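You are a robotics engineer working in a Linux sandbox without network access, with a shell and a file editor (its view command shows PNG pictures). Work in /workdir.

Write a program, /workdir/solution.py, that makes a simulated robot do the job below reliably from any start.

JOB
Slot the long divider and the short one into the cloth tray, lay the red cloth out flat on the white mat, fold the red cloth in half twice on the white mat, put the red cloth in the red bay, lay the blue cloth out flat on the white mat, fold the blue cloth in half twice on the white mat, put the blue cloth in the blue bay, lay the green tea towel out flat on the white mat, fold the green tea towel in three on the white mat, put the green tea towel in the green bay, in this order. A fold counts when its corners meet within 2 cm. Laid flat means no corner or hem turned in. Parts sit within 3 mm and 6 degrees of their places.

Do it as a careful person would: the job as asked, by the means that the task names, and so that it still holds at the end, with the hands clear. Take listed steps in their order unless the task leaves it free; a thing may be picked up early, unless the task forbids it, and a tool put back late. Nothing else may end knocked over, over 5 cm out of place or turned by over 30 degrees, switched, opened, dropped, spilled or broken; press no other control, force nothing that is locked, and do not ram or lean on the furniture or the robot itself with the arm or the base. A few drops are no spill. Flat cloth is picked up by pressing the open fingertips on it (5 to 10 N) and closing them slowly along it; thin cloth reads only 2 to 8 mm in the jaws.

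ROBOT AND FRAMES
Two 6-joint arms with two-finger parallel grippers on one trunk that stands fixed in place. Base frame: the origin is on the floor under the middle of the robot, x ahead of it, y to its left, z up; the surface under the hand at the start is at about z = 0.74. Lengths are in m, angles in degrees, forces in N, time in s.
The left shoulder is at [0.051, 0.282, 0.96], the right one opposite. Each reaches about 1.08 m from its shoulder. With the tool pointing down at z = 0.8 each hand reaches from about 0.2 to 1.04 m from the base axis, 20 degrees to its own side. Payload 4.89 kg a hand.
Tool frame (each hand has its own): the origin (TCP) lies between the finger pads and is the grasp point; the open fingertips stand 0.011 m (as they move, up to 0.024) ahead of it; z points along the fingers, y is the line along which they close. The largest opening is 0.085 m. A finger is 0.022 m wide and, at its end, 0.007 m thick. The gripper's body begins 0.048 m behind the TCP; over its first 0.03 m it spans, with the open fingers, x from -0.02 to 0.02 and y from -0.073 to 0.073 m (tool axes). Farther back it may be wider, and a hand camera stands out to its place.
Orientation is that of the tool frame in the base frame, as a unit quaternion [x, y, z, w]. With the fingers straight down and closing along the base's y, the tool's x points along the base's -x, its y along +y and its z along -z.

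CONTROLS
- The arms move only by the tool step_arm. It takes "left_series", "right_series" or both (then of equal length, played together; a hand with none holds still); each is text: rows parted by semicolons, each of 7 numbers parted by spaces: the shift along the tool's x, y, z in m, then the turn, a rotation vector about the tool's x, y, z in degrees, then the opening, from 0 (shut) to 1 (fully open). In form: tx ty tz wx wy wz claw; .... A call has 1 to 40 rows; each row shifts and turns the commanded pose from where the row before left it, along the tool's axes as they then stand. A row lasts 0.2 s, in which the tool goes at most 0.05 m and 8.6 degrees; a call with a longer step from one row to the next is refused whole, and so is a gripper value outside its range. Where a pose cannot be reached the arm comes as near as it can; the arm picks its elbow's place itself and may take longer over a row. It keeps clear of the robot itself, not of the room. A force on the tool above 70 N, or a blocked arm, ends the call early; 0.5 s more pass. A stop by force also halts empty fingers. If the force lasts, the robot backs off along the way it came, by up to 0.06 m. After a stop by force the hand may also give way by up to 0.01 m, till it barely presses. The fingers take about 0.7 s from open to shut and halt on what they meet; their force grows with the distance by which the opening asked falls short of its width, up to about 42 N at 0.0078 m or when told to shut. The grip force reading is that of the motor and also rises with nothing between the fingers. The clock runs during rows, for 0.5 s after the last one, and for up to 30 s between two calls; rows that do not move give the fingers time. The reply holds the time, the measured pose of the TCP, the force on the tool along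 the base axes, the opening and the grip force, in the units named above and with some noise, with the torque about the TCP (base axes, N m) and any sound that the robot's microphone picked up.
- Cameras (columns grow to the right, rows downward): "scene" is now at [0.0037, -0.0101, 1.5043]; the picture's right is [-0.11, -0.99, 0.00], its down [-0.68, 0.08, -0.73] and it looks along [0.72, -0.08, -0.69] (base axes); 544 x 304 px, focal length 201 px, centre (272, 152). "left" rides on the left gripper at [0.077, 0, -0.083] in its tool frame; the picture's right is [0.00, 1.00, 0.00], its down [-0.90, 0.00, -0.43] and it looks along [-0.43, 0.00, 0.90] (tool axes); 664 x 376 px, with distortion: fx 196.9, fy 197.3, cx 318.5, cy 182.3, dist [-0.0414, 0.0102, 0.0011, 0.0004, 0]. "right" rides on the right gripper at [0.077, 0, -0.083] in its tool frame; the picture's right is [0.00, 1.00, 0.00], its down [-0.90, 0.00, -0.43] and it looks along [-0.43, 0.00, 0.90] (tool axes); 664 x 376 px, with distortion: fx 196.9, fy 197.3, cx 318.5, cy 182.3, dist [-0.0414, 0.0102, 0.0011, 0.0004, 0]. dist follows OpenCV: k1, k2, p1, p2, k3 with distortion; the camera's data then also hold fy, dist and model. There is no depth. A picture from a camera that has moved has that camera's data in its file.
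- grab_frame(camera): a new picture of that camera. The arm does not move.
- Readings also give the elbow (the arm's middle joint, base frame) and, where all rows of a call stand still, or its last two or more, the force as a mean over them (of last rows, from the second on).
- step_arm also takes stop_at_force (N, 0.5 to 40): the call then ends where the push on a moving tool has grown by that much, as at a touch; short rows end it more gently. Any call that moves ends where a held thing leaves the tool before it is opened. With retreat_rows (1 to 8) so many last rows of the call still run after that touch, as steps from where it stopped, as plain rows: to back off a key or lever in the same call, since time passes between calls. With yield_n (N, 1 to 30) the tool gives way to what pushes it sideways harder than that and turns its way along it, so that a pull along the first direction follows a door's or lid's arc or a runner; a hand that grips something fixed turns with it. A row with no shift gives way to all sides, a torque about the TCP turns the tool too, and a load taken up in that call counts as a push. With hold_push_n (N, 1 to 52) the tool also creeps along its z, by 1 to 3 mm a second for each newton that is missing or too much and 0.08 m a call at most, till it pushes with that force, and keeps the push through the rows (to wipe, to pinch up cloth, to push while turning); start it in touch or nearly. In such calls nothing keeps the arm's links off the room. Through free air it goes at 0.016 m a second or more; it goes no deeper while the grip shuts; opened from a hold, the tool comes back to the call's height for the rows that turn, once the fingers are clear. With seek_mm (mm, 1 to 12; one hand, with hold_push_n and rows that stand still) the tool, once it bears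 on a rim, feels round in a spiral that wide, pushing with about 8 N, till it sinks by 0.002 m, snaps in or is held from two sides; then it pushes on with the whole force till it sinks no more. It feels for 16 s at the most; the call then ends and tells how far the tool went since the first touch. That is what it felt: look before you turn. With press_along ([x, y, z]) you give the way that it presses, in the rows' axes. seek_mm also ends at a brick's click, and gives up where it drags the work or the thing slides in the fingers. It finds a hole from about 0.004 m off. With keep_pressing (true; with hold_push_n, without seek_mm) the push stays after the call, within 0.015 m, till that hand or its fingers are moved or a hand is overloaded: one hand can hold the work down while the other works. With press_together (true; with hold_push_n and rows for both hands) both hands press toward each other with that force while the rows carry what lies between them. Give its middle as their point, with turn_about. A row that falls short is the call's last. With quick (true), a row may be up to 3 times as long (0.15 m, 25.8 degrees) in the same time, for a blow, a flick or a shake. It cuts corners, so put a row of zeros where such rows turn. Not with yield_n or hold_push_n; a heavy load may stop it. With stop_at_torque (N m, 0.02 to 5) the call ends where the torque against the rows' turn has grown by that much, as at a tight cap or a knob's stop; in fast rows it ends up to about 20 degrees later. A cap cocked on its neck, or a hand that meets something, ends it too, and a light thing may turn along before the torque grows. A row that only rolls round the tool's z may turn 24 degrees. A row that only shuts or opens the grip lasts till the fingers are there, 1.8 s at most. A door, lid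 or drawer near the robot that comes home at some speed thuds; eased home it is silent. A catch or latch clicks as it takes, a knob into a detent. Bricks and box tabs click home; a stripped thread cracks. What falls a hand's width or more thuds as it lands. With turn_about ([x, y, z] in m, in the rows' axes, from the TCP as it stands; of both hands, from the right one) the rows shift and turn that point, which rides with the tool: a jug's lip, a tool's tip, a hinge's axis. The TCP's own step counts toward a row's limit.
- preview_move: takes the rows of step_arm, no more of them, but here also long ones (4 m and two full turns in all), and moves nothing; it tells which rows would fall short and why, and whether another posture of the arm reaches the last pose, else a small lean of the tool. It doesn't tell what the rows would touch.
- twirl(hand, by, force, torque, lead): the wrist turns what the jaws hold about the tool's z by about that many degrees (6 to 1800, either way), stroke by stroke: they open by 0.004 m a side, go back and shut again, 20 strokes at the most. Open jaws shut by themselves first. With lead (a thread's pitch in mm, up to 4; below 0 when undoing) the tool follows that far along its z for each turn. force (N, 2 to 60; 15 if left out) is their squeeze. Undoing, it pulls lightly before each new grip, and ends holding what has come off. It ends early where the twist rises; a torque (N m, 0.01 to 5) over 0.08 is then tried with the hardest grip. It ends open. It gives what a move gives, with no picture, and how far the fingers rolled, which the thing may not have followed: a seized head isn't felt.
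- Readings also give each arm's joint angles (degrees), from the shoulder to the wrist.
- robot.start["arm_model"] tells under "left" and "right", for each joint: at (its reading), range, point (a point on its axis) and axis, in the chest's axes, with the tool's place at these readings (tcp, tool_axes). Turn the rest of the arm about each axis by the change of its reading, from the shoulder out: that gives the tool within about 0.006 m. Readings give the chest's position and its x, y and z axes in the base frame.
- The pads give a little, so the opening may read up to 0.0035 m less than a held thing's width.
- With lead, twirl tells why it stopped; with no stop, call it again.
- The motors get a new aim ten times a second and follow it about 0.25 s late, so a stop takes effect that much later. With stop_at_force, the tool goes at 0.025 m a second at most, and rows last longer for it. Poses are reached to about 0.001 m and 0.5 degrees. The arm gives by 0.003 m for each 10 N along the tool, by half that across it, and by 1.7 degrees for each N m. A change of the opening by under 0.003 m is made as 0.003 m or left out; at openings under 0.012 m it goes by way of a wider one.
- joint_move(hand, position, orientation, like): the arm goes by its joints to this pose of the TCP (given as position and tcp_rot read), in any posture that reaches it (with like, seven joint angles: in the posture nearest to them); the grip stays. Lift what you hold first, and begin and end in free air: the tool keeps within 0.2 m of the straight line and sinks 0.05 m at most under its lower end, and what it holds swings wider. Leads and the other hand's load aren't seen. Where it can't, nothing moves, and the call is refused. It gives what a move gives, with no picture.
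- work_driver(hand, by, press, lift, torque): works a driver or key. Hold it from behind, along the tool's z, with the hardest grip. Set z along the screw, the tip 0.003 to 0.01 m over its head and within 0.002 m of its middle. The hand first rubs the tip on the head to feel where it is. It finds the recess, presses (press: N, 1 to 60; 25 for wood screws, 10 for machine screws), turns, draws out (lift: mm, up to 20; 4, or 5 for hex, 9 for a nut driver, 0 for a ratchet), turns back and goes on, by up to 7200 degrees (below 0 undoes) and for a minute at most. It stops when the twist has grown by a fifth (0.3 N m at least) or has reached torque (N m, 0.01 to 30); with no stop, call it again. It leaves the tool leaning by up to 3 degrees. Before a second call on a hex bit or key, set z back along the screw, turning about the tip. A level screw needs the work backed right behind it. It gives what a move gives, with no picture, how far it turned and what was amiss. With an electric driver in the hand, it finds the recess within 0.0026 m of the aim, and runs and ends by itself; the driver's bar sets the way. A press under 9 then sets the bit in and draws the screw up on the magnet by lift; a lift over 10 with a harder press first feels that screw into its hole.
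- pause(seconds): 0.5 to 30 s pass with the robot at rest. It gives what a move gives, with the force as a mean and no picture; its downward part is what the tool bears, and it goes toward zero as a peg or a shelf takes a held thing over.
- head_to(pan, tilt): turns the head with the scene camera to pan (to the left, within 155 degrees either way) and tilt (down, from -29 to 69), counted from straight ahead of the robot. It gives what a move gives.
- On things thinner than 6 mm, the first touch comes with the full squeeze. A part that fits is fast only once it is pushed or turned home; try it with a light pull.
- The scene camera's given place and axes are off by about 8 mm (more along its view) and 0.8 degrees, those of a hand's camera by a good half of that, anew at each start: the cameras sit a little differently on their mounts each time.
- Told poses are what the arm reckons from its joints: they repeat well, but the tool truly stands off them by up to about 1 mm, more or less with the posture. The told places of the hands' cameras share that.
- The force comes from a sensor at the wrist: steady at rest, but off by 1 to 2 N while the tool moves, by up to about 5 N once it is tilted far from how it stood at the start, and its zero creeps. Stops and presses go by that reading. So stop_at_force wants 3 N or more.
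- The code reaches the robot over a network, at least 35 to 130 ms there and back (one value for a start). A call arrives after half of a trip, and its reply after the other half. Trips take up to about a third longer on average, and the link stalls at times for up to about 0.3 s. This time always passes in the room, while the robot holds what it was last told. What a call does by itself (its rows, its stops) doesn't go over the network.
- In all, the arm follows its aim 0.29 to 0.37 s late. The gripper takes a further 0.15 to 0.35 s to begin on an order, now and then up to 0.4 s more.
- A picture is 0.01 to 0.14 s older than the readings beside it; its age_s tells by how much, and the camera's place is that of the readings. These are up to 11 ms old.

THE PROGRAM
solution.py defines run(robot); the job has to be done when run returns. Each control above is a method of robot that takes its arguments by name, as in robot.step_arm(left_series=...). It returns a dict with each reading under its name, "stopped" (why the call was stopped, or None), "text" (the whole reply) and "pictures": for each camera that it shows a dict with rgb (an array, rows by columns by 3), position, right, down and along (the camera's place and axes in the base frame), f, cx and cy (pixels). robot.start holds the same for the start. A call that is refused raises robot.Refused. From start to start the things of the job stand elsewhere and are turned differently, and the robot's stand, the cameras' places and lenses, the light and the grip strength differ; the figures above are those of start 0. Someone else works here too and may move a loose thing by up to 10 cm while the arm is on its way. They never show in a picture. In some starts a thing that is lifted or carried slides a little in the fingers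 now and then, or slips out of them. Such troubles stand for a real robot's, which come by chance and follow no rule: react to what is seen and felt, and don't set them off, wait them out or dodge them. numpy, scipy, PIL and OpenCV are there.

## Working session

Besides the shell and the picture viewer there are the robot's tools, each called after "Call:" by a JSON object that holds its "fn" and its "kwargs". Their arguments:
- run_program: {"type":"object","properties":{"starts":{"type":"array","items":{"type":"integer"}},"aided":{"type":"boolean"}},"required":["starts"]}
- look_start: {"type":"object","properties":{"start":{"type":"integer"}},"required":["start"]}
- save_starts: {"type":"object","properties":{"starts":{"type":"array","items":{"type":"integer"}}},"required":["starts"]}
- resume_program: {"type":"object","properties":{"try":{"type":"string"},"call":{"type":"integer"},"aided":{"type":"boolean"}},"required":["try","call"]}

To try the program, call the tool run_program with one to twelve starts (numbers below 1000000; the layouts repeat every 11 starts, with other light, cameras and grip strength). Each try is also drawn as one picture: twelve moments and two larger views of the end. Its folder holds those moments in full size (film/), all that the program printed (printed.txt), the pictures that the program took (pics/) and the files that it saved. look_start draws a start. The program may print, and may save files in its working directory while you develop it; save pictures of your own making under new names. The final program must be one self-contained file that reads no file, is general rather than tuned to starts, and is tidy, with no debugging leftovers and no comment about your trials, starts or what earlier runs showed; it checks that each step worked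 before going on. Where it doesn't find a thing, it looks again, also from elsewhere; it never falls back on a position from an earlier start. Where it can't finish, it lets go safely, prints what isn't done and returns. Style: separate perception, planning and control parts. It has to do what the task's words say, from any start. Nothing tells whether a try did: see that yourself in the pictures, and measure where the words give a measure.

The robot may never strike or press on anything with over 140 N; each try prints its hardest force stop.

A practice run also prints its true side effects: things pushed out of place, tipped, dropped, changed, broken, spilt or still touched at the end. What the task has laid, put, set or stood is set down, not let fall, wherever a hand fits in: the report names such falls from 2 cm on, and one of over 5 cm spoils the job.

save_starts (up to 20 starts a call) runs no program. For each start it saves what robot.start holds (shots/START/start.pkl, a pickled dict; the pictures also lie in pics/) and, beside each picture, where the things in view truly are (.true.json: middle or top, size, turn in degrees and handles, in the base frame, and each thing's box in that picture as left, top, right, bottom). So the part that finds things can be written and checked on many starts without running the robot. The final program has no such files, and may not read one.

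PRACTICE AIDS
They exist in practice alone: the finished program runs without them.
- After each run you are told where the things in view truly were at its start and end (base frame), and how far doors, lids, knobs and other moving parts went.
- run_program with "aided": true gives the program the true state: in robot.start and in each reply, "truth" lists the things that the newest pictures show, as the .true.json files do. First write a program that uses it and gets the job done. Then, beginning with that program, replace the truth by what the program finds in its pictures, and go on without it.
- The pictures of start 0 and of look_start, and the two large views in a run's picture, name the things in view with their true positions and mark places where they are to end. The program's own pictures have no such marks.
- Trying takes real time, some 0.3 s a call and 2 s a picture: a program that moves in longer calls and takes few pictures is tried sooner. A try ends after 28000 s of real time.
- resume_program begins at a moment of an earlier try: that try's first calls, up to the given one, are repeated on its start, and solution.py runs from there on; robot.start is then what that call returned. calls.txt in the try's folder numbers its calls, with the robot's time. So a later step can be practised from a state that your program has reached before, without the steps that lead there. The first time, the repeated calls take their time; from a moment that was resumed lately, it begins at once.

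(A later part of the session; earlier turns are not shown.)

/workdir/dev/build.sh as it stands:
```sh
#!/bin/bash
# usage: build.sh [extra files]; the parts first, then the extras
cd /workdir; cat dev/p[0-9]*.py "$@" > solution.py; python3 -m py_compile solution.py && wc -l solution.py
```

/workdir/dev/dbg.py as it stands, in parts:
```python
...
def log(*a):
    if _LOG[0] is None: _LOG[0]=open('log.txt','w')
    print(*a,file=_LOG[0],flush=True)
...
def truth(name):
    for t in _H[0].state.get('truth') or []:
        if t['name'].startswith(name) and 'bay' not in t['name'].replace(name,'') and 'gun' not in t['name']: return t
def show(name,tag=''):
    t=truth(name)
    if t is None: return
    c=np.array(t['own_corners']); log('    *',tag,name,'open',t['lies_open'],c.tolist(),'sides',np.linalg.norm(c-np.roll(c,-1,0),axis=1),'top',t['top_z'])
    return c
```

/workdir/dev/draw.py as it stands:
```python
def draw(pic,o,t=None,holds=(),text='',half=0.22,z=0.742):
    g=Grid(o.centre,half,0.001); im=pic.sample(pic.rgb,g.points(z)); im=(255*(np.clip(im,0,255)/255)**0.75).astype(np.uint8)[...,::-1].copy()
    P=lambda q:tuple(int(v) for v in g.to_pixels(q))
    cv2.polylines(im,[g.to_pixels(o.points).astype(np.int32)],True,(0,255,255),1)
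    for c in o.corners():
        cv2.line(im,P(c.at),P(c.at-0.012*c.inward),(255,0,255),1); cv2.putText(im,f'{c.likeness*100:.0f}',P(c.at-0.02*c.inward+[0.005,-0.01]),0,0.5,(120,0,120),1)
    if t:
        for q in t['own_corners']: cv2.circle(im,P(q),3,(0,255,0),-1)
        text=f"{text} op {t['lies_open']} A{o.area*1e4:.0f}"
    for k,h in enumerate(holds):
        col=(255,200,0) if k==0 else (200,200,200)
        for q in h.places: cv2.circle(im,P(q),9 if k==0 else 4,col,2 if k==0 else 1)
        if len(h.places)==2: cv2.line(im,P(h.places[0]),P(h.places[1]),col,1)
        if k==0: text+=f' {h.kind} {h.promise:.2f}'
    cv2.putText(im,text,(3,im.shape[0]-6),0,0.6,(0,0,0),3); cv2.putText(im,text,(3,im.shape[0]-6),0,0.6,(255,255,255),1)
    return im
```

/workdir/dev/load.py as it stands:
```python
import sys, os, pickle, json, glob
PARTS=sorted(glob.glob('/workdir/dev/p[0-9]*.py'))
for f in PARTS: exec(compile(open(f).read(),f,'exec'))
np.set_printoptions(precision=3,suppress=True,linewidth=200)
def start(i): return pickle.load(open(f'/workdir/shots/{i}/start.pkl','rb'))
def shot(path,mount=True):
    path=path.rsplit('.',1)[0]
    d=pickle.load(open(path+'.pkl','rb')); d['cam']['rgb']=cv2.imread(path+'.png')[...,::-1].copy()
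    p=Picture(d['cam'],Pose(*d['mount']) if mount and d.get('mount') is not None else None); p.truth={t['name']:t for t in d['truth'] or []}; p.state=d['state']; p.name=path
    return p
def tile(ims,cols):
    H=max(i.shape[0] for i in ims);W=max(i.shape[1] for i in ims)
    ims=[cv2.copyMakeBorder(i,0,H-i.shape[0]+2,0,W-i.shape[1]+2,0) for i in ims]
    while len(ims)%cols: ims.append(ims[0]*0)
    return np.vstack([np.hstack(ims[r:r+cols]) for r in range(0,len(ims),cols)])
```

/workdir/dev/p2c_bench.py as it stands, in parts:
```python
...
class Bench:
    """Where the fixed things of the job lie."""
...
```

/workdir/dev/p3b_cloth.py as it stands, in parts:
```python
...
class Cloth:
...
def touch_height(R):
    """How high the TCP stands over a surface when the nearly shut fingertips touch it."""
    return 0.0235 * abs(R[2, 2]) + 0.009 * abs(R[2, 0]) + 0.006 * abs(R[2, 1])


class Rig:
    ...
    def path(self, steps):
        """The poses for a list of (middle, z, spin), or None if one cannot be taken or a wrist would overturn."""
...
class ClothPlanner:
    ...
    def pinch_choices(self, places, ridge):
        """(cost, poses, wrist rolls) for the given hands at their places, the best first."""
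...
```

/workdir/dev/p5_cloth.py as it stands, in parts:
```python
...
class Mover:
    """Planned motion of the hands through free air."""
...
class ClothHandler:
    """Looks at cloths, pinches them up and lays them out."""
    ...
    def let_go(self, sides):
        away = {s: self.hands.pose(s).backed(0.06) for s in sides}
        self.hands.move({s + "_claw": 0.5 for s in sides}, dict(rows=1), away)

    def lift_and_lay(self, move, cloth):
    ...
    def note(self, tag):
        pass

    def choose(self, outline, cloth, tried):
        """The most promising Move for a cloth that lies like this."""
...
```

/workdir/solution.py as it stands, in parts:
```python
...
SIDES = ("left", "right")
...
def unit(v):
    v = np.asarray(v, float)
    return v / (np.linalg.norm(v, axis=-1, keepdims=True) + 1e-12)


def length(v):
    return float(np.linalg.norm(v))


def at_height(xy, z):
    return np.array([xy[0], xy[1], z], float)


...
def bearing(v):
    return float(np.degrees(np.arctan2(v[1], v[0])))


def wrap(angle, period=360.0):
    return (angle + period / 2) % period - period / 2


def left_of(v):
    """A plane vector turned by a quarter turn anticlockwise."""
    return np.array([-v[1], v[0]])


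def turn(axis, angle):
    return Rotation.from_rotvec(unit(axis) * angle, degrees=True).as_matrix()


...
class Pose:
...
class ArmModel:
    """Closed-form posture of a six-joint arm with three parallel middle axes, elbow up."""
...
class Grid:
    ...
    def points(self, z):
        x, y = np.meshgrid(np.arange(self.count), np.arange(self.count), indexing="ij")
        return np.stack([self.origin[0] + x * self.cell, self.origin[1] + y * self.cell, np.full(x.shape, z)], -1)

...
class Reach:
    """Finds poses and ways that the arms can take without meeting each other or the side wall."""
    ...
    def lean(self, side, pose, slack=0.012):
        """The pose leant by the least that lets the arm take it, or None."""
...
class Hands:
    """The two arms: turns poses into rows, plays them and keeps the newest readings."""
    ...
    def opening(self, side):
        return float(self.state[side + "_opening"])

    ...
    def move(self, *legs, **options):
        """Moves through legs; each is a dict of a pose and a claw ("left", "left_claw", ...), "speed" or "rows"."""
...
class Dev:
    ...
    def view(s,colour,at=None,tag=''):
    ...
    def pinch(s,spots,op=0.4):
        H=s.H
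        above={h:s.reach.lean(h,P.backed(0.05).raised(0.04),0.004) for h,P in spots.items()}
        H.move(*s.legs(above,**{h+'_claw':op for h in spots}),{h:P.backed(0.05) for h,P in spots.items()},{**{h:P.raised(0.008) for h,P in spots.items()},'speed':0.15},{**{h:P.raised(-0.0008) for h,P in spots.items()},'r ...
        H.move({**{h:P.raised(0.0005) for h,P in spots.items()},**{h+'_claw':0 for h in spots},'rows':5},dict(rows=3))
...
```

```bash
cd /workdir; cat > dev/devlib.py <<'E'

STARTS={0: [0.6675, 0.2465, 1.0654], 1: [0.6712, 0.2277, 0.9949], 2: [0.6816, 0.1825, 0.9824], 3: [0.6405, 0.3532, 1.0058], 4: [0.7074, 0.3465, 0.9877], 5: [0.6525, 0.363, 0.9832], 6: [0.6418, 0.0818, 1.0111], 7: [0.5961, 0.2202, 1.0212], 8: [0.5319, 0.2737, 0.9953], 9: [0.5954, 0.0459, 0.9921], 10: [0.6101, 0.248, 1.0794]}
def which(robot): return min(STARTS,key=lambda k:length(np.array(STARTS[k])-robot.start['left_position']))
CL={'red':Cloth('red cloth','red',0.245,0.245),'blue':Cloth('blue cloth','blue',0.245,0.245),'green':Cloth('green tea towel','green',0.36,0.25)}
CUR=[None]
def aided_setup(robot):
    H=Hands(robot); _H[0]=H; st=robot.start
    reach=Reach({h:ArmModel(st['arm_model'][h],np.array(st['chest position'])) for h in SIDES})
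    mat=np.array(truth('white mat')['top']); reach.wall_y=mat[1]-0.555
    bench=Bench(mat[:2],0.0,np.array([0.29,0.38]),0.742,0.572)
    W=ClothHandler(H,Mover(H,reach),bench); W.note=lambda tag:show(CUR[0].colour,tag)
    return W
def snap(W,o,move=None,text=''):
    cv2.imwrite(f'd{_N[0]:04d}.png',draw(W.pictures[1],o,truth(CUR[0].colour),[move.hold] if move else [],text))
E
cat > dev/x7.py <<'E'
def fold_arc(W,spots,shift,roll=0,peak=0.75,end_h=0.012):
    H=W.hands; rig=Rig(W.reach,spots); z=W.bench.mat_z; r=length(shift)/2; d=unit(shift)
    legs=[]
    for a in np.linspace(0,np.pi,11)[1:]:
        k=(1-np.cos(a))/2; mid=rig.middle+shift*k; h=peak*r*np.sin(a)+end_h*k
        g={}
        for s,P in spots.items():
            R=turn(np.r_[left_of(d),0],roll*k)@P.R
            tip=at_height(P.p[:2]+shift*k,z+h+touch_height(R)-0.0235*abs(R[2,2]))
            off=0.0235*(R[:,2]-P.R[:,2]); off[2]=0
            g[s]=W.reach.lean(s,Pose(at_height(P.p[:2]+shift*k,z+h+touch_height(R))-off,R),0.006)
        legs.append(dict(g,speed=0.1))
    H.move(*legs,dict(rows=1)); W.note('over')
    W.let_go(spots)
def run(robot):
    W=aided_setup(robot); H=W.hands; k=which(robot); log('layout',k)
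    colour={1:'green',4:'green',6:'green',3:'blue',7:'blue'}.get(k,'red'); C=CUR[0]=CL[colour]
    work=W.bench.mat+[0,np.clip(-0.02-W.bench.mat[1],-0.06,0.06)]
    try:
        at=np.array(truth(colour)['centre'][:2]); tried=[]
        for i in range(7):
            o=W.view(C,at); W.note('view'); at=work
            if truth(colour)['lies_open']>0.94: break
            t=time.time(); m=W.choose(o,C,tried); tried.append(m.hold.kind); snap(W,o,m,str(k))
            log('   plan',m.hold.kind,round(m.hold.promise,2),'cost',round(m.cost,2),'spin',round(m.fall[0][2]),'draw',round(wrap(bearing(m.hold.outward)+m.fall[0][2])),list(m.spots),f'{time.time()-t:.1f}s')
            W.lift_and_lay(m,C)
        else: o=W.view(C,at); W.note('view')
        snap(W,o,None,str(k))
        if truth(colour)['lies_open']>0.94 and colour!='green':
            inset,claw,roll={0:(.022,.4,0),2:(.012,.4,0),3:(.015,.25,0),5:(.022,.4,35),7:(.012,.4,35),8:(.015,.25,35),9:(.015,.25,0),10:(.008,.3,0)}[k]
            log('   fold',inset,claw,roll)
            c=np.array(truth(colour)['own_corners'])[:,:2]; c=c[np.argsort(c[:,0])]; near=c[:2][np.argsort(-c[:2,1])]; far=c[2:][np.argsort(-c[2:,1])]
            u=unit(far[1]-far[0]); d=near.mean(0)-far.mean(0)
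            pl={'left':far[0]+u*SIDE_INSET+unit(d)*inset,'right':far[1]-u*SIDE_INSET+unit(d)*inset}
            spots=W.planner.pinch_choices(pl,u)[0][1]
            log('   held',W.pinch(spots,4,claw)); W.note('pinched')
            fold_arc(W,spots,unit(d)*(length(d)-2*inset-0.01-claw*0.0425),roll)
            o=W.view(C,at); W.note('fold1'); snap(W,o,None,f'{k} f1')
            box=cv2.boxPoints(cv2.minAreaRect(o.points.astype(np.float32))); box=box[np.argsort(box[:,1])]
            a,b=box[2:].mean(0),box[:2].mean(0); d=b-a; inset=0.012 if k%2 else 0.022
            spots=W.planner.pinch_choices({'right':a+unit(d)*inset},left_of(d))[0][1]
            log('   held',W.pinch(spots,8,0.4),inset,H.opening('right')); W.note('pinched')
            fold_arc(W,spots,unit(d)*(length(d)-2*inset-0.027),roll,end_h=0.016)
            o=W.view(C,at); W.note('fold2'); snap(W,o,None,f'{k} f2')
    except Exception: log(traceback.format_exc())
    log('real',time.time()-_T0)
E
cat > dev/fake.py <<'E'
# kinematic stand-in for catching errors: python3 dev/fake.py START picture-folder
import sys,os,pickle,glob,numpy as np,cv2
from scipy.spatial.transform import Rotation as Ro
class Fake:
    class Refused(Exception): pass
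    def __init__(s,i,folder):
        s.start=pickle.load(open(f'/workdir/shots/{i}/start.pkl','rb')); s.st={k:v for k,v in s.start.items() if k!='pictures'}
        s.g={c:sorted(glob.glob(f'{folder}/g*_{c}.pkl')) for c in ('left','right','scene')}; s.n={c:0 for c in s.g}
        s.st['truth']=s.start['truth']=pickle.load(open(s.g['left'][0],'rb'))['truth']; s.st['stopped']=None; s.st['text']=''
    def step_arm(s,**k):
        for h in ('left','right'):
            if h+'_series' not in k: continue
            p=np.array(s.st[h+'_position']); R=Ro.from_quat(s.st[h+'_tcp_rot'])
            rows=k[h+'_series'].split(';'); assert len(rows)<=40
            for r in rows:
                v=np.array(r.split(),float); assert np.linalg.norm(v[:3])<=0.05 and np.linalg.norm(v[3:6])<=8.6,v
                p=p+R.apply(v[:3]); R=R*Ro.from_rotvec(v[3:6],degrees=True)
            s.st.update({h+'_position':p.round(4).tolist(),h+'_tcp_rot':R.as_quat().tolist(),h+'_opening':max(0.002,round(v[6]*0.085,4)),h+'_force':[0,0,round(max(0,0.7665-p[2])*3300,1)]})
        s.st['clock']=round(s.st['clock']+0.2*len(rows)+0.5,1)
        return dict(s.st)
    def pause(s,**k): return dict(s.st)
    head_to=pause
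    def grab_frame(s,camera):
        f=s.g[camera][s.n[camera]%len(s.g[camera])]; s.n[camera]+=1
        d=pickle.load(open(f,'rb')); d['cam']['rgb']=cv2.imread(f[:-3]+'png')[...,::-1].copy(); s.st['truth']=d['truth']
        return dict(pictures={camera:d['cam']},truth=d['truth'],text='')
r=Fake(int(sys.argv[1]),os.path.abspath(sys.argv[2])); os.makedirs('/tmp/fk',exist_ok=True); os.chdir('/tmp/fk')
g={'__name__':'sol'}; import types; m=types.ModuleType('sol'); sys.modules['sol']=m
exec(compile(open('/workdir/solution.py').read(),'/workdir/solution.py','exec'),m.__dict__); m.run(r)
E
dev/build.sh dev/dbg.py dev/draw.py dev/devlib.py dev/x7.py; for a in "0 runs/007_start0" "0 runs/008_start0" "9 runs/007_start6"; do python3 dev/fake.py $a; grep -v '^\[\|\* ' /tmp/fk/log.txt | cut -c1-200; done
```

```text
1064 solution.py
layout 0
   plan one 0.51 cost 0.13 spin 46 draw -90 ['right'] 0.4s
   plan ends 0.4 cost 0.28 spin -5 draw 180 ['right', 'left'] 1.0s
   plan part 0.9 cost 0.23 spin 50 draw 0 ['left', 'right'] 0.7s
   plan hem 2.82 cost 0.59 spin -92 draw 0 ['right', 'left'] 0.5s
   plan part 0.74 cost 0.19 spin -41 draw 0 ['right', 'left'] 0.5s
   plan part 0.5 cost 0.07 spin 0 draw 0 ['left', 'right'] 0.8s
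   plan one 0.46 cost 0.13 spin 46 draw -90 ['right'] 0.4s
real 6.014906883239746
layout 0
   plan hem 2.99 cost 0.63 spin -96 draw 0 ['right', 'left'] 0.6s
   fold 0.022 0.4 0
   held True
   held True 0.022 0.002
real 1.5161924362182617
layout 9
   plan one 0.45 cost 0.09 spin 38 draw -90 ['right'] 0.6s
   plan part 0.42 cost 0.24 spin -5 draw 0 ['right', 'left'] 0.4s
   plan one 0.07 cost 0.07 spin 25 draw -90 ['right'] 0.6s
   plan part 0.63 cost 0.28 spin -9 draw -180 ['right', 'left'] 0.8s
   plan part 0.52 cost 0.48 spin -2 draw -90 ['right', 'left'] 0.4s
   plan one 0.36 cost 0.09 spin 38 draw -90 ['right'] 0.5s
   plan part 0.22 cost 0.24 spin -5 draw 0 ['right', 'left'] 0.4s
real 5.3819615840911865
```

Call:
{"fn": "run_program", "kwargs": {"starts": [0,1,2,3,4,5,6,7,8,9,10], "aided": true}}

```text
start 0: the program ran to its end; ended at 164 s after 48 calls; force stops 0; side effects: none; picture: runs/011_start0/film.png
truly, at the start (base frame, m): long divider middle [1.071, 0.129, 0.765], turned 50.0 degrees; short divider middle [0.936, 0.209, 0.771], turned -85.0 degrees; red cloth middle [0.74, 0.204, 0.755], its own corners [[0.727, 0.285, 0.741], [0.707, 0.188, 0.753], [0.7, 0.096, 0.743], [0.718, 0.15, 0.743]], 27% lying open; white mat top [0.74, -0.08, 0.742], turned -90.0 degrees; red bay top [0.692, -0.37, 0.744], turned -90.0 degrees; blue cloth middle [0.834, 0.211, 0.757], its own corners [[0.847, 0.188, 0.741], [0.799, 0.135, 0.75], [0.886, 0.243, 0.766], [0.883, 0.247, 0.741]], 18% lying open; blue bay top [0.692, -0.53, 0.744], turned -90.0 degrees; green tea towel middle [0.708, 0.374, 0.757], its own corners [[0.766, 0.448, 0.751], [0.744, 0.371, 0.741], [0.687, 0.29, 0.745], [0.659, 0.414, 0.741]], 21% lying open; green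 bay top [0.851, -0.45, 0.744], turned -90.0 degrees; divider stand middle [0.958, 0.21, 0.751], turned -85.0 degrees; cloth tray middle [0.77, -0.45, 0.757], turned -90.0 degrees; red tape gun middle [0.764, 0.554, 0.769], turned 10.0 degrees
truly, at the end (base frame, m): long divider middle [1.071, 0.129, 0.765], turned 50.0 degrees; short divider middle [0.936, 0.209, 0.771], turned -85.0 degrees; red cloth middle [0.692, -0.07, 0.75], its own corners [[0.667, -0.042, 0.778], [0.63, -0.125, 0.747], [0.665, -0.124, 0.753], [0.68, -0.07, 0.767]], 23% lying open; white mat top [0.74, -0.08, 0.742], turned -90.0 degrees; red bay top [0.692, -0.37, 0.744], turned -90.0 degrees; blue cloth middle [0.834, 0.211, 0.757], its own corners [[0.847, 0.188, 0.741], [0.799, 0.135, 0.75], [0.885, 0.243, 0.765], [0.883, 0.248, 0.741]], 18% lying open; blue bay top [0.692, -0.53, 0.744], turned -90.0 degrees; green tea towel middle [0.708, 0.374, 0.757], its own corners [[0.766, 0.448, 0.751], [0.744, 0.371, 0.741], [0.687, 0.29, 0.745], [0.659, 0.414, 0.741]], 21% lying open; green bay top [0.851, -0.45, 0.744], turned -90.0 degrees; divider stand middle [0.958, 0.21, 0.751], turned -85.0 degrees; cloth tray middle [0.77, -0.45, 0.757], turned -90.0 degrees

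start 1: the program ran to its end; ended at 236 s after 72 calls; force stops 0; side effects: none; picture: runs/011_start1/film.png
truly, at the start (base frame, m): long divider middle [1.021, 0.113, 0.771], turned -82.0 degrees; short divider middle [0.978, 0.106, 0.771], turned -82.0 degrees; red cloth middle [0.719, 0.118, 0.759], its own corners [[0.671, 0.212, 0.747], [0.681, 0.101, 0.744], [0.679, 0.032, 0.743], [0.71, 0.114, 0.79]], 24% lying open; white mat top [0.74, -0.13, 0.742], turned -90.0 degrees; red bay top [0.692, -0.42, 0.744], turned -90.0 degrees; blue cloth middle [0.812, 0.142, 0.76], its own corners [[0.848, 0.126, 0.741], [0.782, 0.069, 0.741], [0.808, 0.177, 0.77], [0.82, 0.241, 0.741]], 23% lying open; blue bay top [0.692, -0.58, 0.744], turned -90.0 degrees; green tea towel middle [0.673, 0.311, 0.755], its own corners [[0.715, 0.423, 0.741], [0.723, 0.301, 0.741], [0.711, 0.246, 0.741], [0.576, 0.334, 0.741]], 32% lying open; green bay top [0.851, -0.5, 0.744], turned -90.0 degrees; red tape gun middle [0.764, 0.504, 0.769], turned 10.0 degrees; divider stand middle [0.999, 0.11, 0.751], turned -82.0 degrees
truly, at the end (base frame, m): long divider middle [1.021, 0.113, 0.771], turned -82.0 degrees; short divider middle [0.978, 0.106, 0.771], turned -82.0 degrees; red cloth middle [0.568, -0.263, 0.469], its own corners [[0.564, -0.266, 0.66], [0.577, -0.268, 0.413], [0.59, -0.225, 0.312], [0.515, -0.296, 0.422]], 9% lying open; white mat top [0.74, -0.13, 0.742], turned -90.0 degrees; red bay top [0.692, -0.42, 0.744], turned -90.0 degrees; blue cloth middle [0.829, 0.138, 0.753], its own corners [[0.857, 0.132, 0.741], [0.815, 0.061, 0.741], [0.865, 0.181, 0.761], [0.806, 0.237, 0.741]], 28% lying open; blue bay top [0.692,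 -0.58, 0.744], turned -90.0 degrees; green tea towel middle [0.623, -0.258, 0.737], its own corners [[0.653, -0.283, 0.745], [0.704, -0.262, 0.744], [0.558, -0.256, 0.599], [0.608, -0.175, 0.751]], 27% lying open; green bay top [0.851, -0.5, 0.744], turned -90.0 degrees; divider stand middle [0.999, 0.11, 0.751], turned -82.0 degrees; cloth tray middle [0.77, -0.5, 0.757], turned -90.0 degrees
truly, parts that move: brown carton right bottom flap turns from 90 (shut) to 0 (open) degrees: -0 at the start, -0 to -0 on the way, -0 at the end; brown carton right wall turns from 90 (shut) to 0 (open) degrees: 2 at the start, 2 to 2 on the way, 2 at the end; brown carton back bottom flap turns from 90 (shut) to 0 (open) degrees: 0 at the start, 0 to 0 on the way, 0 at the end; brown carton back wall turns from 90 (shut) to 0 (open) degrees: 178 at the start, 178 to 178 on the way, 178 at the end; brown carton right top flap turns from 90 (shut) to 0 (open) degrees: -0 at the start, -0 to -0 on the way, -0 at the end; brown carton back top flap turns from 90 (shut) to 0 (open) degrees: 0 at the start, 0 to 0 on the way, 0 at the end

start 2: the program ran to its end; ended at 188 s after 60 calls; force stops 0; side effects: none; picture: runs/011_start2/film.png
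truly, at the start (base frame, m): long divider middle [1.031, 0.042, 0.771], turned -63.0 degrees; short divider middle [0.992, 0.022, 0.771], turned -63.0 degrees; red cloth middle [0.696, 0.089, 0.758], its own corners [[0.679, 0.156, 0.741], [0.662, 0.058, 0.741], [0.71, -0.012, 0.743], [0.782, 0.037, 0.743]], 29% lying open; white mat top [0.74, -0.18, 0.742], turned -90.0 degrees; red bay top [0.692, -0.47, 0.744], turned -90.0 degrees; blue cloth middle [0.811, 0.104, 0.759], its own corners [[0.837, 0.093, 0.741], [0.747, 0.033, 0.741], [0.911, 0.165, 0.741], [0.812, 0.191, 0.741]], 33% lying open; blue bay top [0.692, -0.63, 0.744], turned -90.0 degrees; green tea towel middle [0.708, 0.274, 0.757], its own corners [[0.766, 0.348, 0.751], [0.744, 0.271, 0.741], [0.687, 0.19, 0.745], [0.659, 0.314, 0.741]], 21% lying open; green bay top [0.851, -0.55, 0.744], turned -90.0 degrees; red tape gun middle [0.764, 0.454, 0.769], turned 10.0 degrees; divider stand middle [1.011, 0.032, 0.751], turned -63.0 degrees; cloth tray middle [0.77, -0.55, 0.757], turned -90.0 degrees
truly, at the end (base frame, m): long divider middle [1.031, 0.042, 0.771], turned -63.0 degrees; short divider middle [0.992, 0.022, 0.771], turned -63.0 degrees; red cloth middle [0.73, -0.131, 0.746], its own corners [[0.845, -0.008, 0.743], [0.646, -0.017, 0.743], [0.642, -0.253, 0.743], [0.799, -0.213, 0.743]], 81% lying open; white mat top [0.74, -0.18, 0.742], turned -90.0 degrees; red bay top [0.692, -0.47, 0.744], turned -90.0 degrees; blue cloth middle [0.811, 0.104, 0.758], its own corners [[0.837, 0.093, 0.741], [0.748, 0.029, 0.741], [0.911, 0.165, 0.741], [0.812, 0.191, 0.741]], 34% lying open; blue bay top [0.692, -0.63, 0.744], turned -90.0 degrees; green tea towel middle [0.708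, 0.274, 0.757], its own corners [[0.766, 0.348, 0.751], [0.744, 0.271, 0.741], [0.687, 0.19, 0.745], [0.659, 0.314, 0.741]], 21% lying open; green bay top [0.851, -0.55, 0.744], turned -90.0 degrees; divider stand middle [1.011, 0.032, 0.751], turned -63.0 degrees; cloth tray middle [0.77, -0.55, 0.757], turned -90.0 degrees

start 3: the program ran to its end; ended at 198 s after 66 calls; force stops 0; side effects: none; picture: runs/011_start3/film.png
truly, at the start (base frame, m): long divider middle [1.009, 0.194, 0.771], turned -65.0 degrees; short divider middle [0.969, 0.175, 0.771], turned -65.0 degrees; red cloth middle [0.712, 0.169, 0.758], its own corners [[0.68, 0.255, 0.741], [0.686, 0.144, 0.749], [0.688, 0.086, 0.743], [0.794, 0.113, 0.741]], 29% lying open; white mat top [0.74, -0.08, 0.742], turned -90.0 degrees; red bay top [0.692, -0.37, 0.744], turned -90.0 degrees; blue cloth middle [0.818, 0.21, 0.755], its own corners [[0.849, 0.194, 0.741], [0.799, 0.12, 0.764], [0.832, 0.149, 0.747], [0.861, 0.31, 0.741]], 31% lying open; blue bay top [0.692, -0.53, 0.744], turned -90.0 degrees; green tea towel middle [0.708, 0.374, 0.757], its own corners [[0.766, 0.448, 0.751], [0.744, 0.371, 0.741], [0.687, 0.29, 0.745], [0.659, 0.414, 0.741]], 21% lying open; red tape gun middle [0.764, 0.554, 0.769], turned 10.0 degrees
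truly, at the end (base frame, m): long divider middle [1.009, 0.194, 0.771], turned -65.0 degrees; short divider middle [0.969, 0.175, 0.771], turned -65.0 degrees; red cloth middle [0.714, 0.168, 0.756], its own corners [[0.68, 0.255, 0.741], [0.685, 0.143, 0.744], [0.689, 0.083, 0.743], [0.816, 0.117, 0.741]], 32% lying open; white mat top [0.74, -0.08, 0.742], turned -90.0 degrees; red bay top [0.692, -0.37, 0.744], turned -90.0 degrees; blue cloth middle [0.734, -0.014, 0.746], its own corners [[0.608, -0.123, 0.743], [0.821, -0.123, 0.743], [0.863, 0.097, 0.747], [0.675, 0.103, 0.745]], 83% lying open; blue bay top [0.692, -0.53, 0.744], turned -90.0 degrees; green tea towel middle [0.708, 0.374, 0.757], its own corners [[0.766, 0.448, 0.751], [0.744, 0.371, 0.741], [0.687, 0.29, 0.745], [0.659, 0.414, 0.741]], 21% lying open; green bay top [0.851, -0.45, 0.744], turned -90.0 degrees; divider stand middle [0.989, 0.185, 0.751], turned -65.0 degrees; cloth tray middle [0.77, -0.45, 0.757], turned -90.0 degrees

start 4: the program ran to its end; ended at 255 s after 67 calls; force stops 0; side effects: none; picture: runs/011_start4/film.png
truly, at the start (base frame, m): long divider middle [0.964, 0.29, 0.765], turned -94.0 degrees; short divider middle [1.058, 0.19, 0.771], turned -108.0 degrees; red cloth middle [0.724, 0.211, 0.756], its own corners [[0.654, 0.31, 0.741], [0.669, 0.197, 0.744], [0.707, 0.13, 0.743], [0.776, 0.168, 0.741]], 29% lying open; white mat top [0.74, -0.03, 0.742], turned -90.0 degrees; red bay top [0.692, -0.32, 0.744], turned -90.0 degrees; blue cloth middle [0.834, 0.261, 0.757], its own corners [[0.847, 0.238, 0.741], [0.8, 0.185, 0.749], [0.885, 0.293, 0.766], [0.883, 0.297, 0.741]], 18% lying open; blue bay top [0.692,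 -0.48, 0.744], turned -90.0 degrees; green tea towel middle [0.668, 0.404, 0.755], its own corners [[0.723, 0.518, 0.741], [0.706, 0.408, 0.741], [0.713, 0.331, 0.745], [0.593, 0.381, 0.741]], 30% lying open; green bay top [0.851, -0.4, 0.744], turned -90.0 degrees; red tape gun middle [0.764, 0.604, 0.769], turned 10.0 degrees; cloth tray middle [0.77, -0.4, 0.757], turned -90.0 degrees
truly, at the end (base frame, m): long divider middle [0.964, 0.29, 0.765], turned -94.0 degrees; short divider middle [1.058, 0.19, 0.771], turned -108.0 degrees; red cloth middle [0.728, 0.211, 0.755], its own corners [[0.653, 0.309, 0.741], [0.669, 0.197, 0.744], [0.734, 0.119, 0.743], [0.781, 0.167, 0.741]], 31% lying open; white mat top [0.74, -0.03, 0.742], turned -90.0 degrees; red bay top [0.692, -0.32, 0.744], turned -90.0 degrees; blue cloth middle [0.834, 0.261, 0.757], its own corners [[0.847, 0.238, 0.741], [0.803, 0.186, 0.746], [0.885, 0.293, 0.765], [0.883, 0.297, 0.741]], 18% lying open; blue bay top [0.692, -0.48, 0.744], turned -90.0 degrees; green tea towel middle [0.782, 0.038, 0.751], its own corners [[0.623, 0.144, 0.759], [0.792, 0.003, 0.743], [0.933, -0.075, 0.741], [0.737, -0.048, 0.743]], 49% lying open; green bay top [0.851, -0.4, 0.744], turned -90.0 degrees; cloth tray middle [0.77, -0.4, 0.757], turned -90.0 degrees
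truly, parts that move: brown carton right bottom flap turns from 90 (shut) to 0 (open) degrees: -0 at the start, -0 to -0 on the way, -0 at the end; brown carton right wall turns from 90 (shut) to 0 (open) degrees: 2 at the start, 2 to 2 on the way, 2 at the end; brown carton back bottom flap turns from 90 (shut) to 0 (open) degrees: 0 at the start, 0 to 0 on the way, 0 at the end; brown carton back wall turns from 90 (shut) to 0 (open) degrees: 178 at the start, 178 to 178 on the way, 178 at the end; brown carton right top flap turns from 90 (shut) to 0 (open) degrees: -0 at the start, -0 to -0 on the way, -0 at the end; brown carton back top flap turns from 90 (shut) to 0 (open) degrees: 0 at the start, 0 to 0 on the way, 0 at the end

start 5: the program ran to its end; ended at 223 s after 67 calls; force stops 0; side effects: none; picture: runs/011_start5/film.png
truly, at the start (base frame, m): long divider middle [0.984, 0.158, 0.771], turned -92.0 degrees; short divider middle [0.94, 0.16, 0.771], turned -92.0 degrees; red cloth middle [0.719, 0.172, 0.759], its own corners [[0.639, 0.229, 0.741], [0.685, 0.151, 0.741], [0.685, 0.099, 0.743], [0.734, 0.131, 0.786]], 20% lying open; white mat top [0.74, -0.08, 0.742], turned -90.0 degrees; red bay top [0.692, -0.37, 0.744], turned -90.0 degrees; blue cloth middle [0.825, 0.197, 0.759], its own corners [[0.859, 0.17, 0.741], [0.796, 0.126, 0.741], [0.876, 0.153, 0.771], [0.856, 0.305, 0.741]], 31% lying open; blue bay top [0.692, -0.53, 0.744], turned -90.0 degrees; green tea towel middle [0.745, 0.355, 0.757], its own corners [[0.807, 0.461, 0.741], [0.788, 0.353, 0.741], [0.783, 0.287, 0.743], [0.66, 0.357, 0.741]], 28% lying open; green bay top [0.851, -0.45, 0.744], turned -90.0 degrees; red tape gun middle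 [0.764, 0.554, 0.769], turned 10.0 degrees; cloth tray middle [0.77, -0.45, 0.757], turned -90.0 degrees; divider stand middle [0.962, 0.159, 0.751], turned -92.0 degrees
truly, at the end (base frame, m): long divider middle [0.984, 0.158, 0.771], turned -92.0 degrees; short divider middle [0.94, 0.16, 0.771], turned -92.0 degrees; red cloth middle [0.708, 0.019, 0.75], its own corners [[0.653, -0.09, 0.744], [0.794, -0.08, 0.761], [0.798, 0.113, 0.741], [0.674, 0.071, 0.743]], 52% lying open; white mat top [0.74, -0.08, 0.742], turned -90.0 degrees; red bay top [0.692, -0.37, 0.744], turned -90.0 degrees; blue cloth middle [0.824, 0.197, 0.757], its own corners [[0.857, 0.167, 0.741], [0.798, 0.123, 0.741], [0.877, 0.149, 0.758], [0.856, 0.305, 0.741]], 32% lying open; blue bay top [0.692, -0.53, 0.744], turned -90.0 degrees; green tea towel middle [0.745, 0.355, 0.757], its own corners [[0.807, 0.461, 0.741], [0.788, 0.353, 0.741], [0.783, 0.287, 0.743], [0.66, 0.357, 0.741]], 28% lying open; green bay top [0.851, -0.45, 0.744], turned -90.0 degrees; divider stand middle [0.962, 0.159, 0.751], turned -92.0 degrees; cloth tray middle [0.77, -0.45, 0.757], turned -90.0 degrees

start 6: the program ran to its end; ended at 250 s after 71 calls; force stops 0; side effects: none; picture: runs/011_start6/film.png
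truly, at the start (base frame, m): long divider middle [1.056, -0.154, 0.765], turned 84.0 degrees; short divider middle [0.937, 0.006, 0.771], turned -97.0 degrees; red cloth middle [0.71, -0.022, 0.757], its own corners [[0.688, 0.043, 0.741], [0.663, -0.018, 0.741], [0.669, -0.131, 0.743], [0.793, -0.049, 0.747]], 33% lying open; white mat top [0.74, -0.28, 0.742], turned -90.0 degrees; red bay top [0.692, -0.57, 0.744], turned -90.0 degrees; blue cloth middle [0.834, 0.011, 0.757], its own corners [[0.847, -0.012, 0.741], [0.799, -0.065, 0.75], [0.886, 0.043, 0.766], [0.883, 0.047, 0.741]], 18% lying open; blue bay top [0.692, -0.73, 0.744], turned -90.0 degrees; green tea towel middle [0.674, 0.149, 0.757], its own corners [[0.725, 0.248, 0.741], [0.712, 0.147, 0.741], [0.717, 0.071, 0.746], [0.559, 0.171, 0.739]], 30% lying open; green bay top [0.851, -0.65, 0.744], turned -90.0 degrees; cloth tray middle [0.77, -0.65, 0.757], turned -90.0 degrees; red tape gun middle [0.764, 0.354, 0.769], turned 10.0 degrees; divider stand middle [0.959, 0.004, 0.751], turned -97.0 degrees
truly, at the end (base frame, m): long divider middle [1.056, -0.154, 0.765], turned 84.0 degrees; short divider middle [0.937, 0.006, 0.771], turned -97.0 degrees; red cloth middle [0.693, -0.206, 0.755], its own corners [[0.7, -0.216, 0.761], [0.683, -0.199, 0.745], [0.659, -0.148, 0.743], [0.741, -0.266, 0.744]], 17% lying open; white mat top [0.74, -0.28, 0.742], turned -90.0 degrees; red bay top [0.692, -0.57, 0.744], turned -90.0 degrees; blue cloth middle [0.834, 0.011, 0.757], its own corners [[0.847, -0.012, 0.741], [0.799, -0.065, 0.75], [0.885, 0.043, 0.765], [0.883, 0.047, 0.741]], 18% lying open; blue bay top [0.692, -0.73, 0.744], turned -90.0 degrees; green tea towel middle [0.783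, -0.257, 0.752], its own corners [[0.67, -0.337, 0.748], [0.828, -0.45, 0.749], [0.654, -0.203, 0.782], [0.829, -0.086, 0.759]], 52% lying open; green bay top [0.851, -0.65, 0.744], turned -90.0 degrees; divider stand middle [0.959, 0.004, 0.751], turned -97.0 degrees; cloth tray middle [0.77, -0.65, 0.757], turned -90.0 degrees
truly, parts that move: brown carton right bottom flap turns from 90 (shut) to 0 (open) degrees: -0 at the start, -0 to -0 on the way, -0 at the end; brown carton right wall turns from 90 (shut) to 0 (open) degrees: 2 at the start, 2 to 2 on the way, 2 at the end; brown carton back bottom flap turns from 90 (shut) to 0 (open) degrees: 0 at the start, 0 to 0 on the way, 0 at the end; brown carton back wall turns from 90 (shut) to 0 (open) degrees: 178 at the start, 178 to 178 on the way, 178 at the end; brown carton right top flap turns from 90 (shut) to 0 (open) degrees: -0 at the start, -0 to -0 on the way, -0 at the end

start 7: the program ran to its end; ended at 213 s after 65 calls; force stops 0; side effects: none; picture: runs/011_start7/film.png
truly, at the start (base frame, m): long divider middle [1.073, 0.195, 0.765], turned 78.0 degrees; short divider middle [0.93, 0.202, 0.771], turned -92.0 degrees; red cloth middle [0.732, 0.199, 0.759], its own corners [[0.698, 0.301, 0.741], [0.682, 0.187, 0.745], [0.708, 0.09, 0.743], [0.753, 0.208, 0.795]], 26% lying open; white mat top [0.74, -0.08, 0.742], turned -90.0 degrees; red bay top [0.692, -0.37, 0.744], turned -90.0 degrees; blue cloth middle [0.834, 0.211, 0.757], its own corners [[0.847, 0.188, 0.741], [0.799, 0.135, 0.75], [0.885, 0.243, 0.766], [0.883, 0.247, 0.741]], 18% lying open; blue bay top [0.692, -0.53, 0.744], turned -90.0 degrees; green tea towel middle [0.708,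 0.374, 0.757], its own corners [[0.766, 0.448, 0.751], [0.744, 0.371, 0.741], [0.686, 0.29, 0.748], [0.659, 0.414, 0.741]], 21% lying open; green bay top [0.851, -0.45, 0.744], turned -90.0 degrees
truly, at the end (base frame, m): long divider middle [1.073, 0.195, 0.765], turned 78.0 degrees; short divider middle [0.93, 0.202, 0.771], turned -92.0 degrees; red cloth middle [0.737, 0.199, 0.756], its own corners [[0.69, 0.302, 0.741], [0.682, 0.188, 0.745], [0.711, 0.088, 0.743], [0.775, 0.205, 0.77]], 31% lying open; white mat top [0.74, -0.08, 0.742], turned -90.0 degrees; red bay top [0.692, -0.37, 0.744], turned -90.0 degrees; blue cloth middle [0.777, 0.014, 0.752], its own corners [[0.797, -0.042, 0.759], [0.708, -0.089, 0.743], [0.872, 0.053, 0.756], [0.803, 0.035, 0.743]], 37% lying open; blue bay top [0.692, -0.53, 0.744], turned -90.0 degrees; green tea towel middle [0.708, 0.374, 0.757], its own corners [[0.767, 0.448, 0.751], [0.744, 0.371, 0.741], [0.687, 0.29, 0.747], [0.659, 0.414, 0.741]], 21% lying open; green bay top [0.851, -0.45, 0.744], turned -90.0 degrees; divider stand middle [0.952, 0.202, 0.751], turned -92.0 degrees; cloth tray middle [0.77, -0.45, 0.757], turned -90.0 degrees

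start 8: the program ran to its end; ended at 204 s after 67 calls; force stops 0; side effects: none; picture: runs/011_start8/film.png
truly, at the start (base frame, m): long divider middle [1.109, 0.263, 0.765], turned -86.0 degrees; short divider middle [0.933, 0.28, 0.771], turned -90.0 degrees; red cloth middle [0.724, 0.215, 0.757], its own corners [[0.718, 0.293, 0.741], [0.666, 0.246, 0.746], [0.695, 0.102, 0.743], [0.747, 0.192, 0.786]], 32% lying open; white mat top [0.74, -0.03, 0.742], turned -90.0 degrees; red bay top [0.692, -0.32, 0.744], turned -90.0 degrees; blue cloth middle [0.834, 0.261, 0.757], its own corners [[0.847, 0.238, 0.741], [0.799, 0.185, 0.75], [0.886, 0.293, 0.766], [0.883, 0.297, 0.741]], 18% lying open; blue bay top [0.692, -0.48, 0.744], turned -90.0 degrees; green tea towel middle [0.651, 0.398, 0.754], its own corners [[0.726, 0.495, 0.741], [0.696, 0.396, 0.741], [0.686, 0.339, 0.741], [0.591, 0.402, 0.741]], 31% lying open; green bay top [0.851, -0.4, 0.744], turned -90.0 degrees
truly, at the end (base frame, m): long divider middle [1.109, 0.263, 0.765], turned -86.0 degrees; short divider middle [0.933, 0.28, 0.771], turned -90.0 degrees; red cloth middle [0.78, -0.084, 0.749], its own corners [[0.892, 0.021, 0.741], [0.806, -0.175, 0.743], [0.63, -0.142, 0.751], [0.847, -0.157, 0.743]], 47% lying open; white mat top [0.74, -0.03, 0.742], turned -90.0 degrees; red bay top [0.692, -0.32, 0.744], turned -90.0 degrees; blue cloth middle [0.834, 0.261, 0.757], its own corners [[0.847, 0.238, 0.741], [0.799, 0.185, 0.75], [0.886, 0.293, 0.766], [0.883, 0.297, 0.741]], 18% lying open; blue bay top [0.692, -0.48, 0.744], turned -90.0 degrees; green tea towel middle [0.651, 0.398, 0.754], its own corners [[0.726, 0.495, 0.741], [0.696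, 0.396, 0.741], [0.686, 0.339, 0.741], [0.591, 0.402, 0.741]], 31% lying open; green bay top [0.851, -0.4, 0.744], turned -90.0 degrees; cloth tray middle [0.77, -0.4, 0.757], turned -90.0 degrees; divider stand middle [0.955, 0.28, 0.751], turned -90.0 degrees

start 9: the program ran to its end; ended at 200 s after 69 calls; force stops 0; side effects: none; picture: runs/011_start9/film.png
truly, at the start (base frame, m): long divider middle [0.978, -0.108, 0.771], turned -81.0 degrees; short divider middle [0.935, -0.114, 0.771], turned -81.0 degrees; red cloth middle [0.714, -0.136, 0.758], its own corners [[0.706, -0.046, 0.741], [0.668, -0.136, 0.743], [0.642, -0.228, 0.745], [0.762, -0.203, 0.755]], 32% lying open; white mat top [0.74, -0.38, 0.742], turned -90.0 degrees; red bay top [0.692, -0.67, 0.744], turned -90.0 degrees; blue cloth middle [0.808, -0.114, 0.756], its own corners [[0.84, -0.118, 0.742], [0.772, -0.189, 0.741], [0.868, -0.154, 0.746], [0.822, 0.001, 0.741]], 29% lying open; blue bay top [0.692, -0.83, 0.744], turned -90.0 degrees; green tea towel middle [0.708, 0.074, 0.757], its own corners [[0.766, 0.148, 0.751], [0.744, 0.071, 0.741], [0.687, -0.01, 0.745], [0.659, 0.114, 0.741]], 21% lying open; green bay top [0.851, -0.75, 0.744], turned -90.0 degrees; red tape gun middle [0.764, 0.254, 0.769], turned 10.0 degrees
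truly, at the end (base frame, m): long divider middle [0.978, -0.108, 0.771], turned -81.0 degrees; short divider middle [0.935, -0.114, 0.771], turned -81.0 degrees; red cloth middle [0.75, -0.35, 0.747], its own corners [[0.927, -0.389, 0.749], [0.76, -0.248, 0.749], [0.58, -0.374, 0.756], [0.733, -0.247, 0.743]], 46% lying open; white mat top [0.74, -0.38, 0.742], turned -90.0 degrees; red bay top [0.692, -0.67, 0.744], turned -90.0 degrees; blue cloth middle [0.812, -0.115, 0.755], its own corners [[0.842, -0.114, 0.741], [0.786, -0.189, 0.741], [0.868, -0.155, 0.744], [0.818, 0.0, 0.741]], 30% lying open; blue bay top [0.692, -0.83, 0.744], turned -90.0 degrees; green tea towel middle [0.708, 0.074, 0.757], its own corners [[0.766, 0.148, 0.751], [0.744, 0.071, 0.741], [0.687, -0.01, 0.745], [0.659, 0.114, 0.741]], 21% lying open; green bay top [0.851, -0.75, 0.744], turned -90.0 degrees; divider stand middle [0.957, -0.111, 0.751], turned -81.0 degrees; cloth tray middle [0.77, -0.75, 0.757], turned -90.0 degrees
truly, parts that move: brown carton right bottom flap turns from 90 (shut) to 0 (open) degrees: -0 at the start, -0 to -0 on the way, -0 at the end; brown carton back bottom flap turns from 90 (shut) to 0 (open) degrees: 0 at the start, 0 to 0 on the way, 0 at the end; brown carton right wall turns from 90 (shut) to 0 (open) degrees: 2 at the start, 2 to 2 on the way, 2 at the end; brown carton back wall turns from 90 (shut) to 0 (open) degrees: 178 at the start, 178 to 178 on the way, 178 at the end; brown carton front bottom flap turns from 90 (shut) to 0 (open) degrees: 0 at the start, 0 to 0 on the way, 0 at the end

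start 10: the program ran to its end; ended at 252 s after 68 calls; force stops 0; side effects: none; picture: runs/011_start10/film.png
truly, at the start (base frame, m): long divider middle [1.098, 0.28, 0.765], turned -104.0 degrees; short divider middle [0.93, 0.21, 0.771], turned -93.0 degrees; red cloth middle [0.737, 0.203, 0.758], its own corners [[0.707, 0.264, 0.741], [0.702, 0.155, 0.751], [0.731, 0.088, 0.743], [0.716, 0.186, 0.781]], 25% lying open; white mat top [0.74, -0.08, 0.742], turned -90.0 degrees; red bay top [0.692, -0.37, 0.744], turned -90.0 degrees; blue cloth middle [0.834, 0.211, 0.757], its own corners [[0.847, 0.188, 0.741], [0.799, 0.135, 0.75], [0.886, 0.243, 0.766], [0.883, 0.247, 0.741]], 18% lying open; blue bay top [0.692, -0.53, 0.744], turned -90.0 degrees; green tea towel middle [0.708, 0.374, 0.757], its own corners [[0.766, 0.448, 0.751], [0.744, 0.371, 0.741], [0.687, 0.29, 0.745], [0.659, 0.414, 0.741]], 21% lying open; green bay top [0.851, -0.45, 0.744], turned -90.0 degrees
truly, at the end (base frame, m): long divider middle [1.098, 0.28, 0.765], turned -104.0 degrees; short divider middle [0.93, 0.21, 0.771], turned -93.0 degrees; red cloth middle [0.736, -0.022, 0.747], its own corners [[0.61, 0.098, 0.743], [0.633, -0.134, 0.753], [0.859, -0.129, 0.743], [0.854, 0.095, 0.743]], 89% lying open; white mat top [0.74, -0.08, 0.742], turned -90.0 degrees; red bay top [0.692, -0.37, 0.744], turned -90.0 degrees; blue cloth middle [0.834, 0.211, 0.757], its own corners [[0.847, 0.188, 0.741], [0.799, 0.135, 0.75], [0.885, 0.243, 0.764], [0.883, 0.248, 0.741]], 18% lying open; blue bay top [0.692, -0.53, 0.744], turned -90.0 degrees; green tea towel middle [0.708, 0.374, 0.757], its own corners [[0.766, 0.448, 0.751], [0.744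, 0.371, 0.741], [0.687, 0.29, 0.745], [0.659, 0.414, 0.741]], 21% lying open; green bay top [0.851, -0.45, 0.744], turned -90.0 degrees; divider stand middle [0.952, 0.209, 0.751], turned -93.0 degrees; cloth tray middle [0.77, -0.45, 0.757], turned -90.0 degrees
```

```bash
cd /workdir; cat > dev/sum.sh <<'E'
#!/bin/bash
# one line per run: plans and resulting openness
for d in $(ls -d runs/$1_start* | sort -V); do echo -n "$(basename $d | cut -d t -f3): "; grep -v '^\[' $d/log.txt | awk '/plan/{printf "%s(%s,d%s) ",$2,$3,$9} /\* view/{printf "%s ",$5} /^real/{printf "| %ds",$2} /Error|Setback/{printf "%s ",$0}'; echo; done
E
chmod +x dev/sum.sh; dev/sum.sh 011
cat > dev/rows.py <<'E'
import sys,glob,cv2,numpy as np
exec(open('/workdir/dev/load.py').read())
run,size,cols=sys.argv[1],int(sys.argv[2]),int(sys.argv[3]); ims=[]
for s in sys.argv[4:]:
    row=[cv2.resize(cv2.imread(f),(size,size),interpolation=cv2.INTER_AREA) for f in sorted(glob.glob(f'/workdir/runs/{run}_start{s}/d*.png'))]
    ims+=row+[row[0]*0]*(-len(row)%cols)
cv2.imwrite('/workdir/v/a.png',tile(ims,cols))
E
python3 dev/rows.py 011 248 8 0 1 2 5 8 9 10
```

```text
0: 0.27 one(0.48,d-90) 0.5 part(0.89,d0) 0.68 hem(2.77,d0) 0.98 | 436s
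1: 0.32 one(0.44,d90) 0.41 one(0.07,d90) 0.37 part(1.03,d0) 0.43 part(0.71,d0) 0.35 part(0.26,d0) 0.37 one(0.11,d-90) 0.65 ends(0.4,d0) 0.27 | 830s
2: 0.29 part(0.52,d-180) 0.33 part(0.43,d-90) 0.61 hem(2.39,d0) 0.61 ends(0.41,d90) 0.63 hem(1.53,d-180) 0.63 hem(1.21,d180) 0.63 part(0.97,d-180) 0.81 | 540s
3: 0.31 one(0.39,d90) 0.47 one(0.13,d-90) 0.47 part(0.81,d-180) 0.63 hem(2.49,d0) 0.85 hem(1.64,d90) 0.89 hem(1.92,d-90) 0.87 part(1.09,d-180) 0.83 | 541s
4: 0.3 one(0.54,d90) 0.59 part(0.75,d0) 0.61 part(0.68,d0) 0.56 part(0.49,d-180) 0.47 part(0.33,d-180) 0.45 part(0.32,d0) 0.48 ends(0.44,d-180) 0.49 | 767s
5: 0.2 one(0.43,d-90) 0.46 hem(1.8,d-180) 0.51 hem(1.83,d-180) 0.46 part(0.89,d0) 0.66 hem(1.42,d0) 0.65 part(0.64,d-180) 0.59 part(0.49,d180) 0.52 | 709s
6: 0.3 one(0.56,d90) 0.51 part(0.15,d-180) 0.51 part(0.29,d0) 0.62 part(0.27,d0) 0.83 part(0.37,d-90) 0.61 one(0.16,d-90) 0.44 ends(0.42,d0) 0.52 | 807s
7: 0.18 one(0.49,d90) 0.48 part(0.6,d-180) 0.41 part(0.37,d0) 0.38 part(0.4,d-180) 0.42 part(0.24,d0) 0.42 part(0.27,d0) 0.41 part(0.36,d0) 0.37 | 761s
8: 0.32 one(0.42,d-90) 0.35 part(0.42,d0) 0.55 hem(2.84,d-180) 0.6 hem(1.45,d90) 0.83 hem(1.63,d-90) 0.89 hem(1.26,d0) 0.85 hem(1.49,d-180) 0.47 | 557s
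9: 0.32 one(0.51,d-90) 0.45 ends(0.37,d0) 0.48 part(0.82,d-90) 0.48 part(0.72,d-180) 0.4 part(0.54,d-90) 0.9 hem(3.01,d0) 0.38 ends(0.3,d-90) 0.46 | 632s
10: 0.25 one(0.38,d-90) 0.47 ends(0.43,d-180) 0.46 part(0.93,d0) 0.47 part(0.46,d0) 0.44 part(0.32,d0) 0.39 part(0.22,d0) 0.76 hem(1.52,d-90) 0.89 | 750s
```

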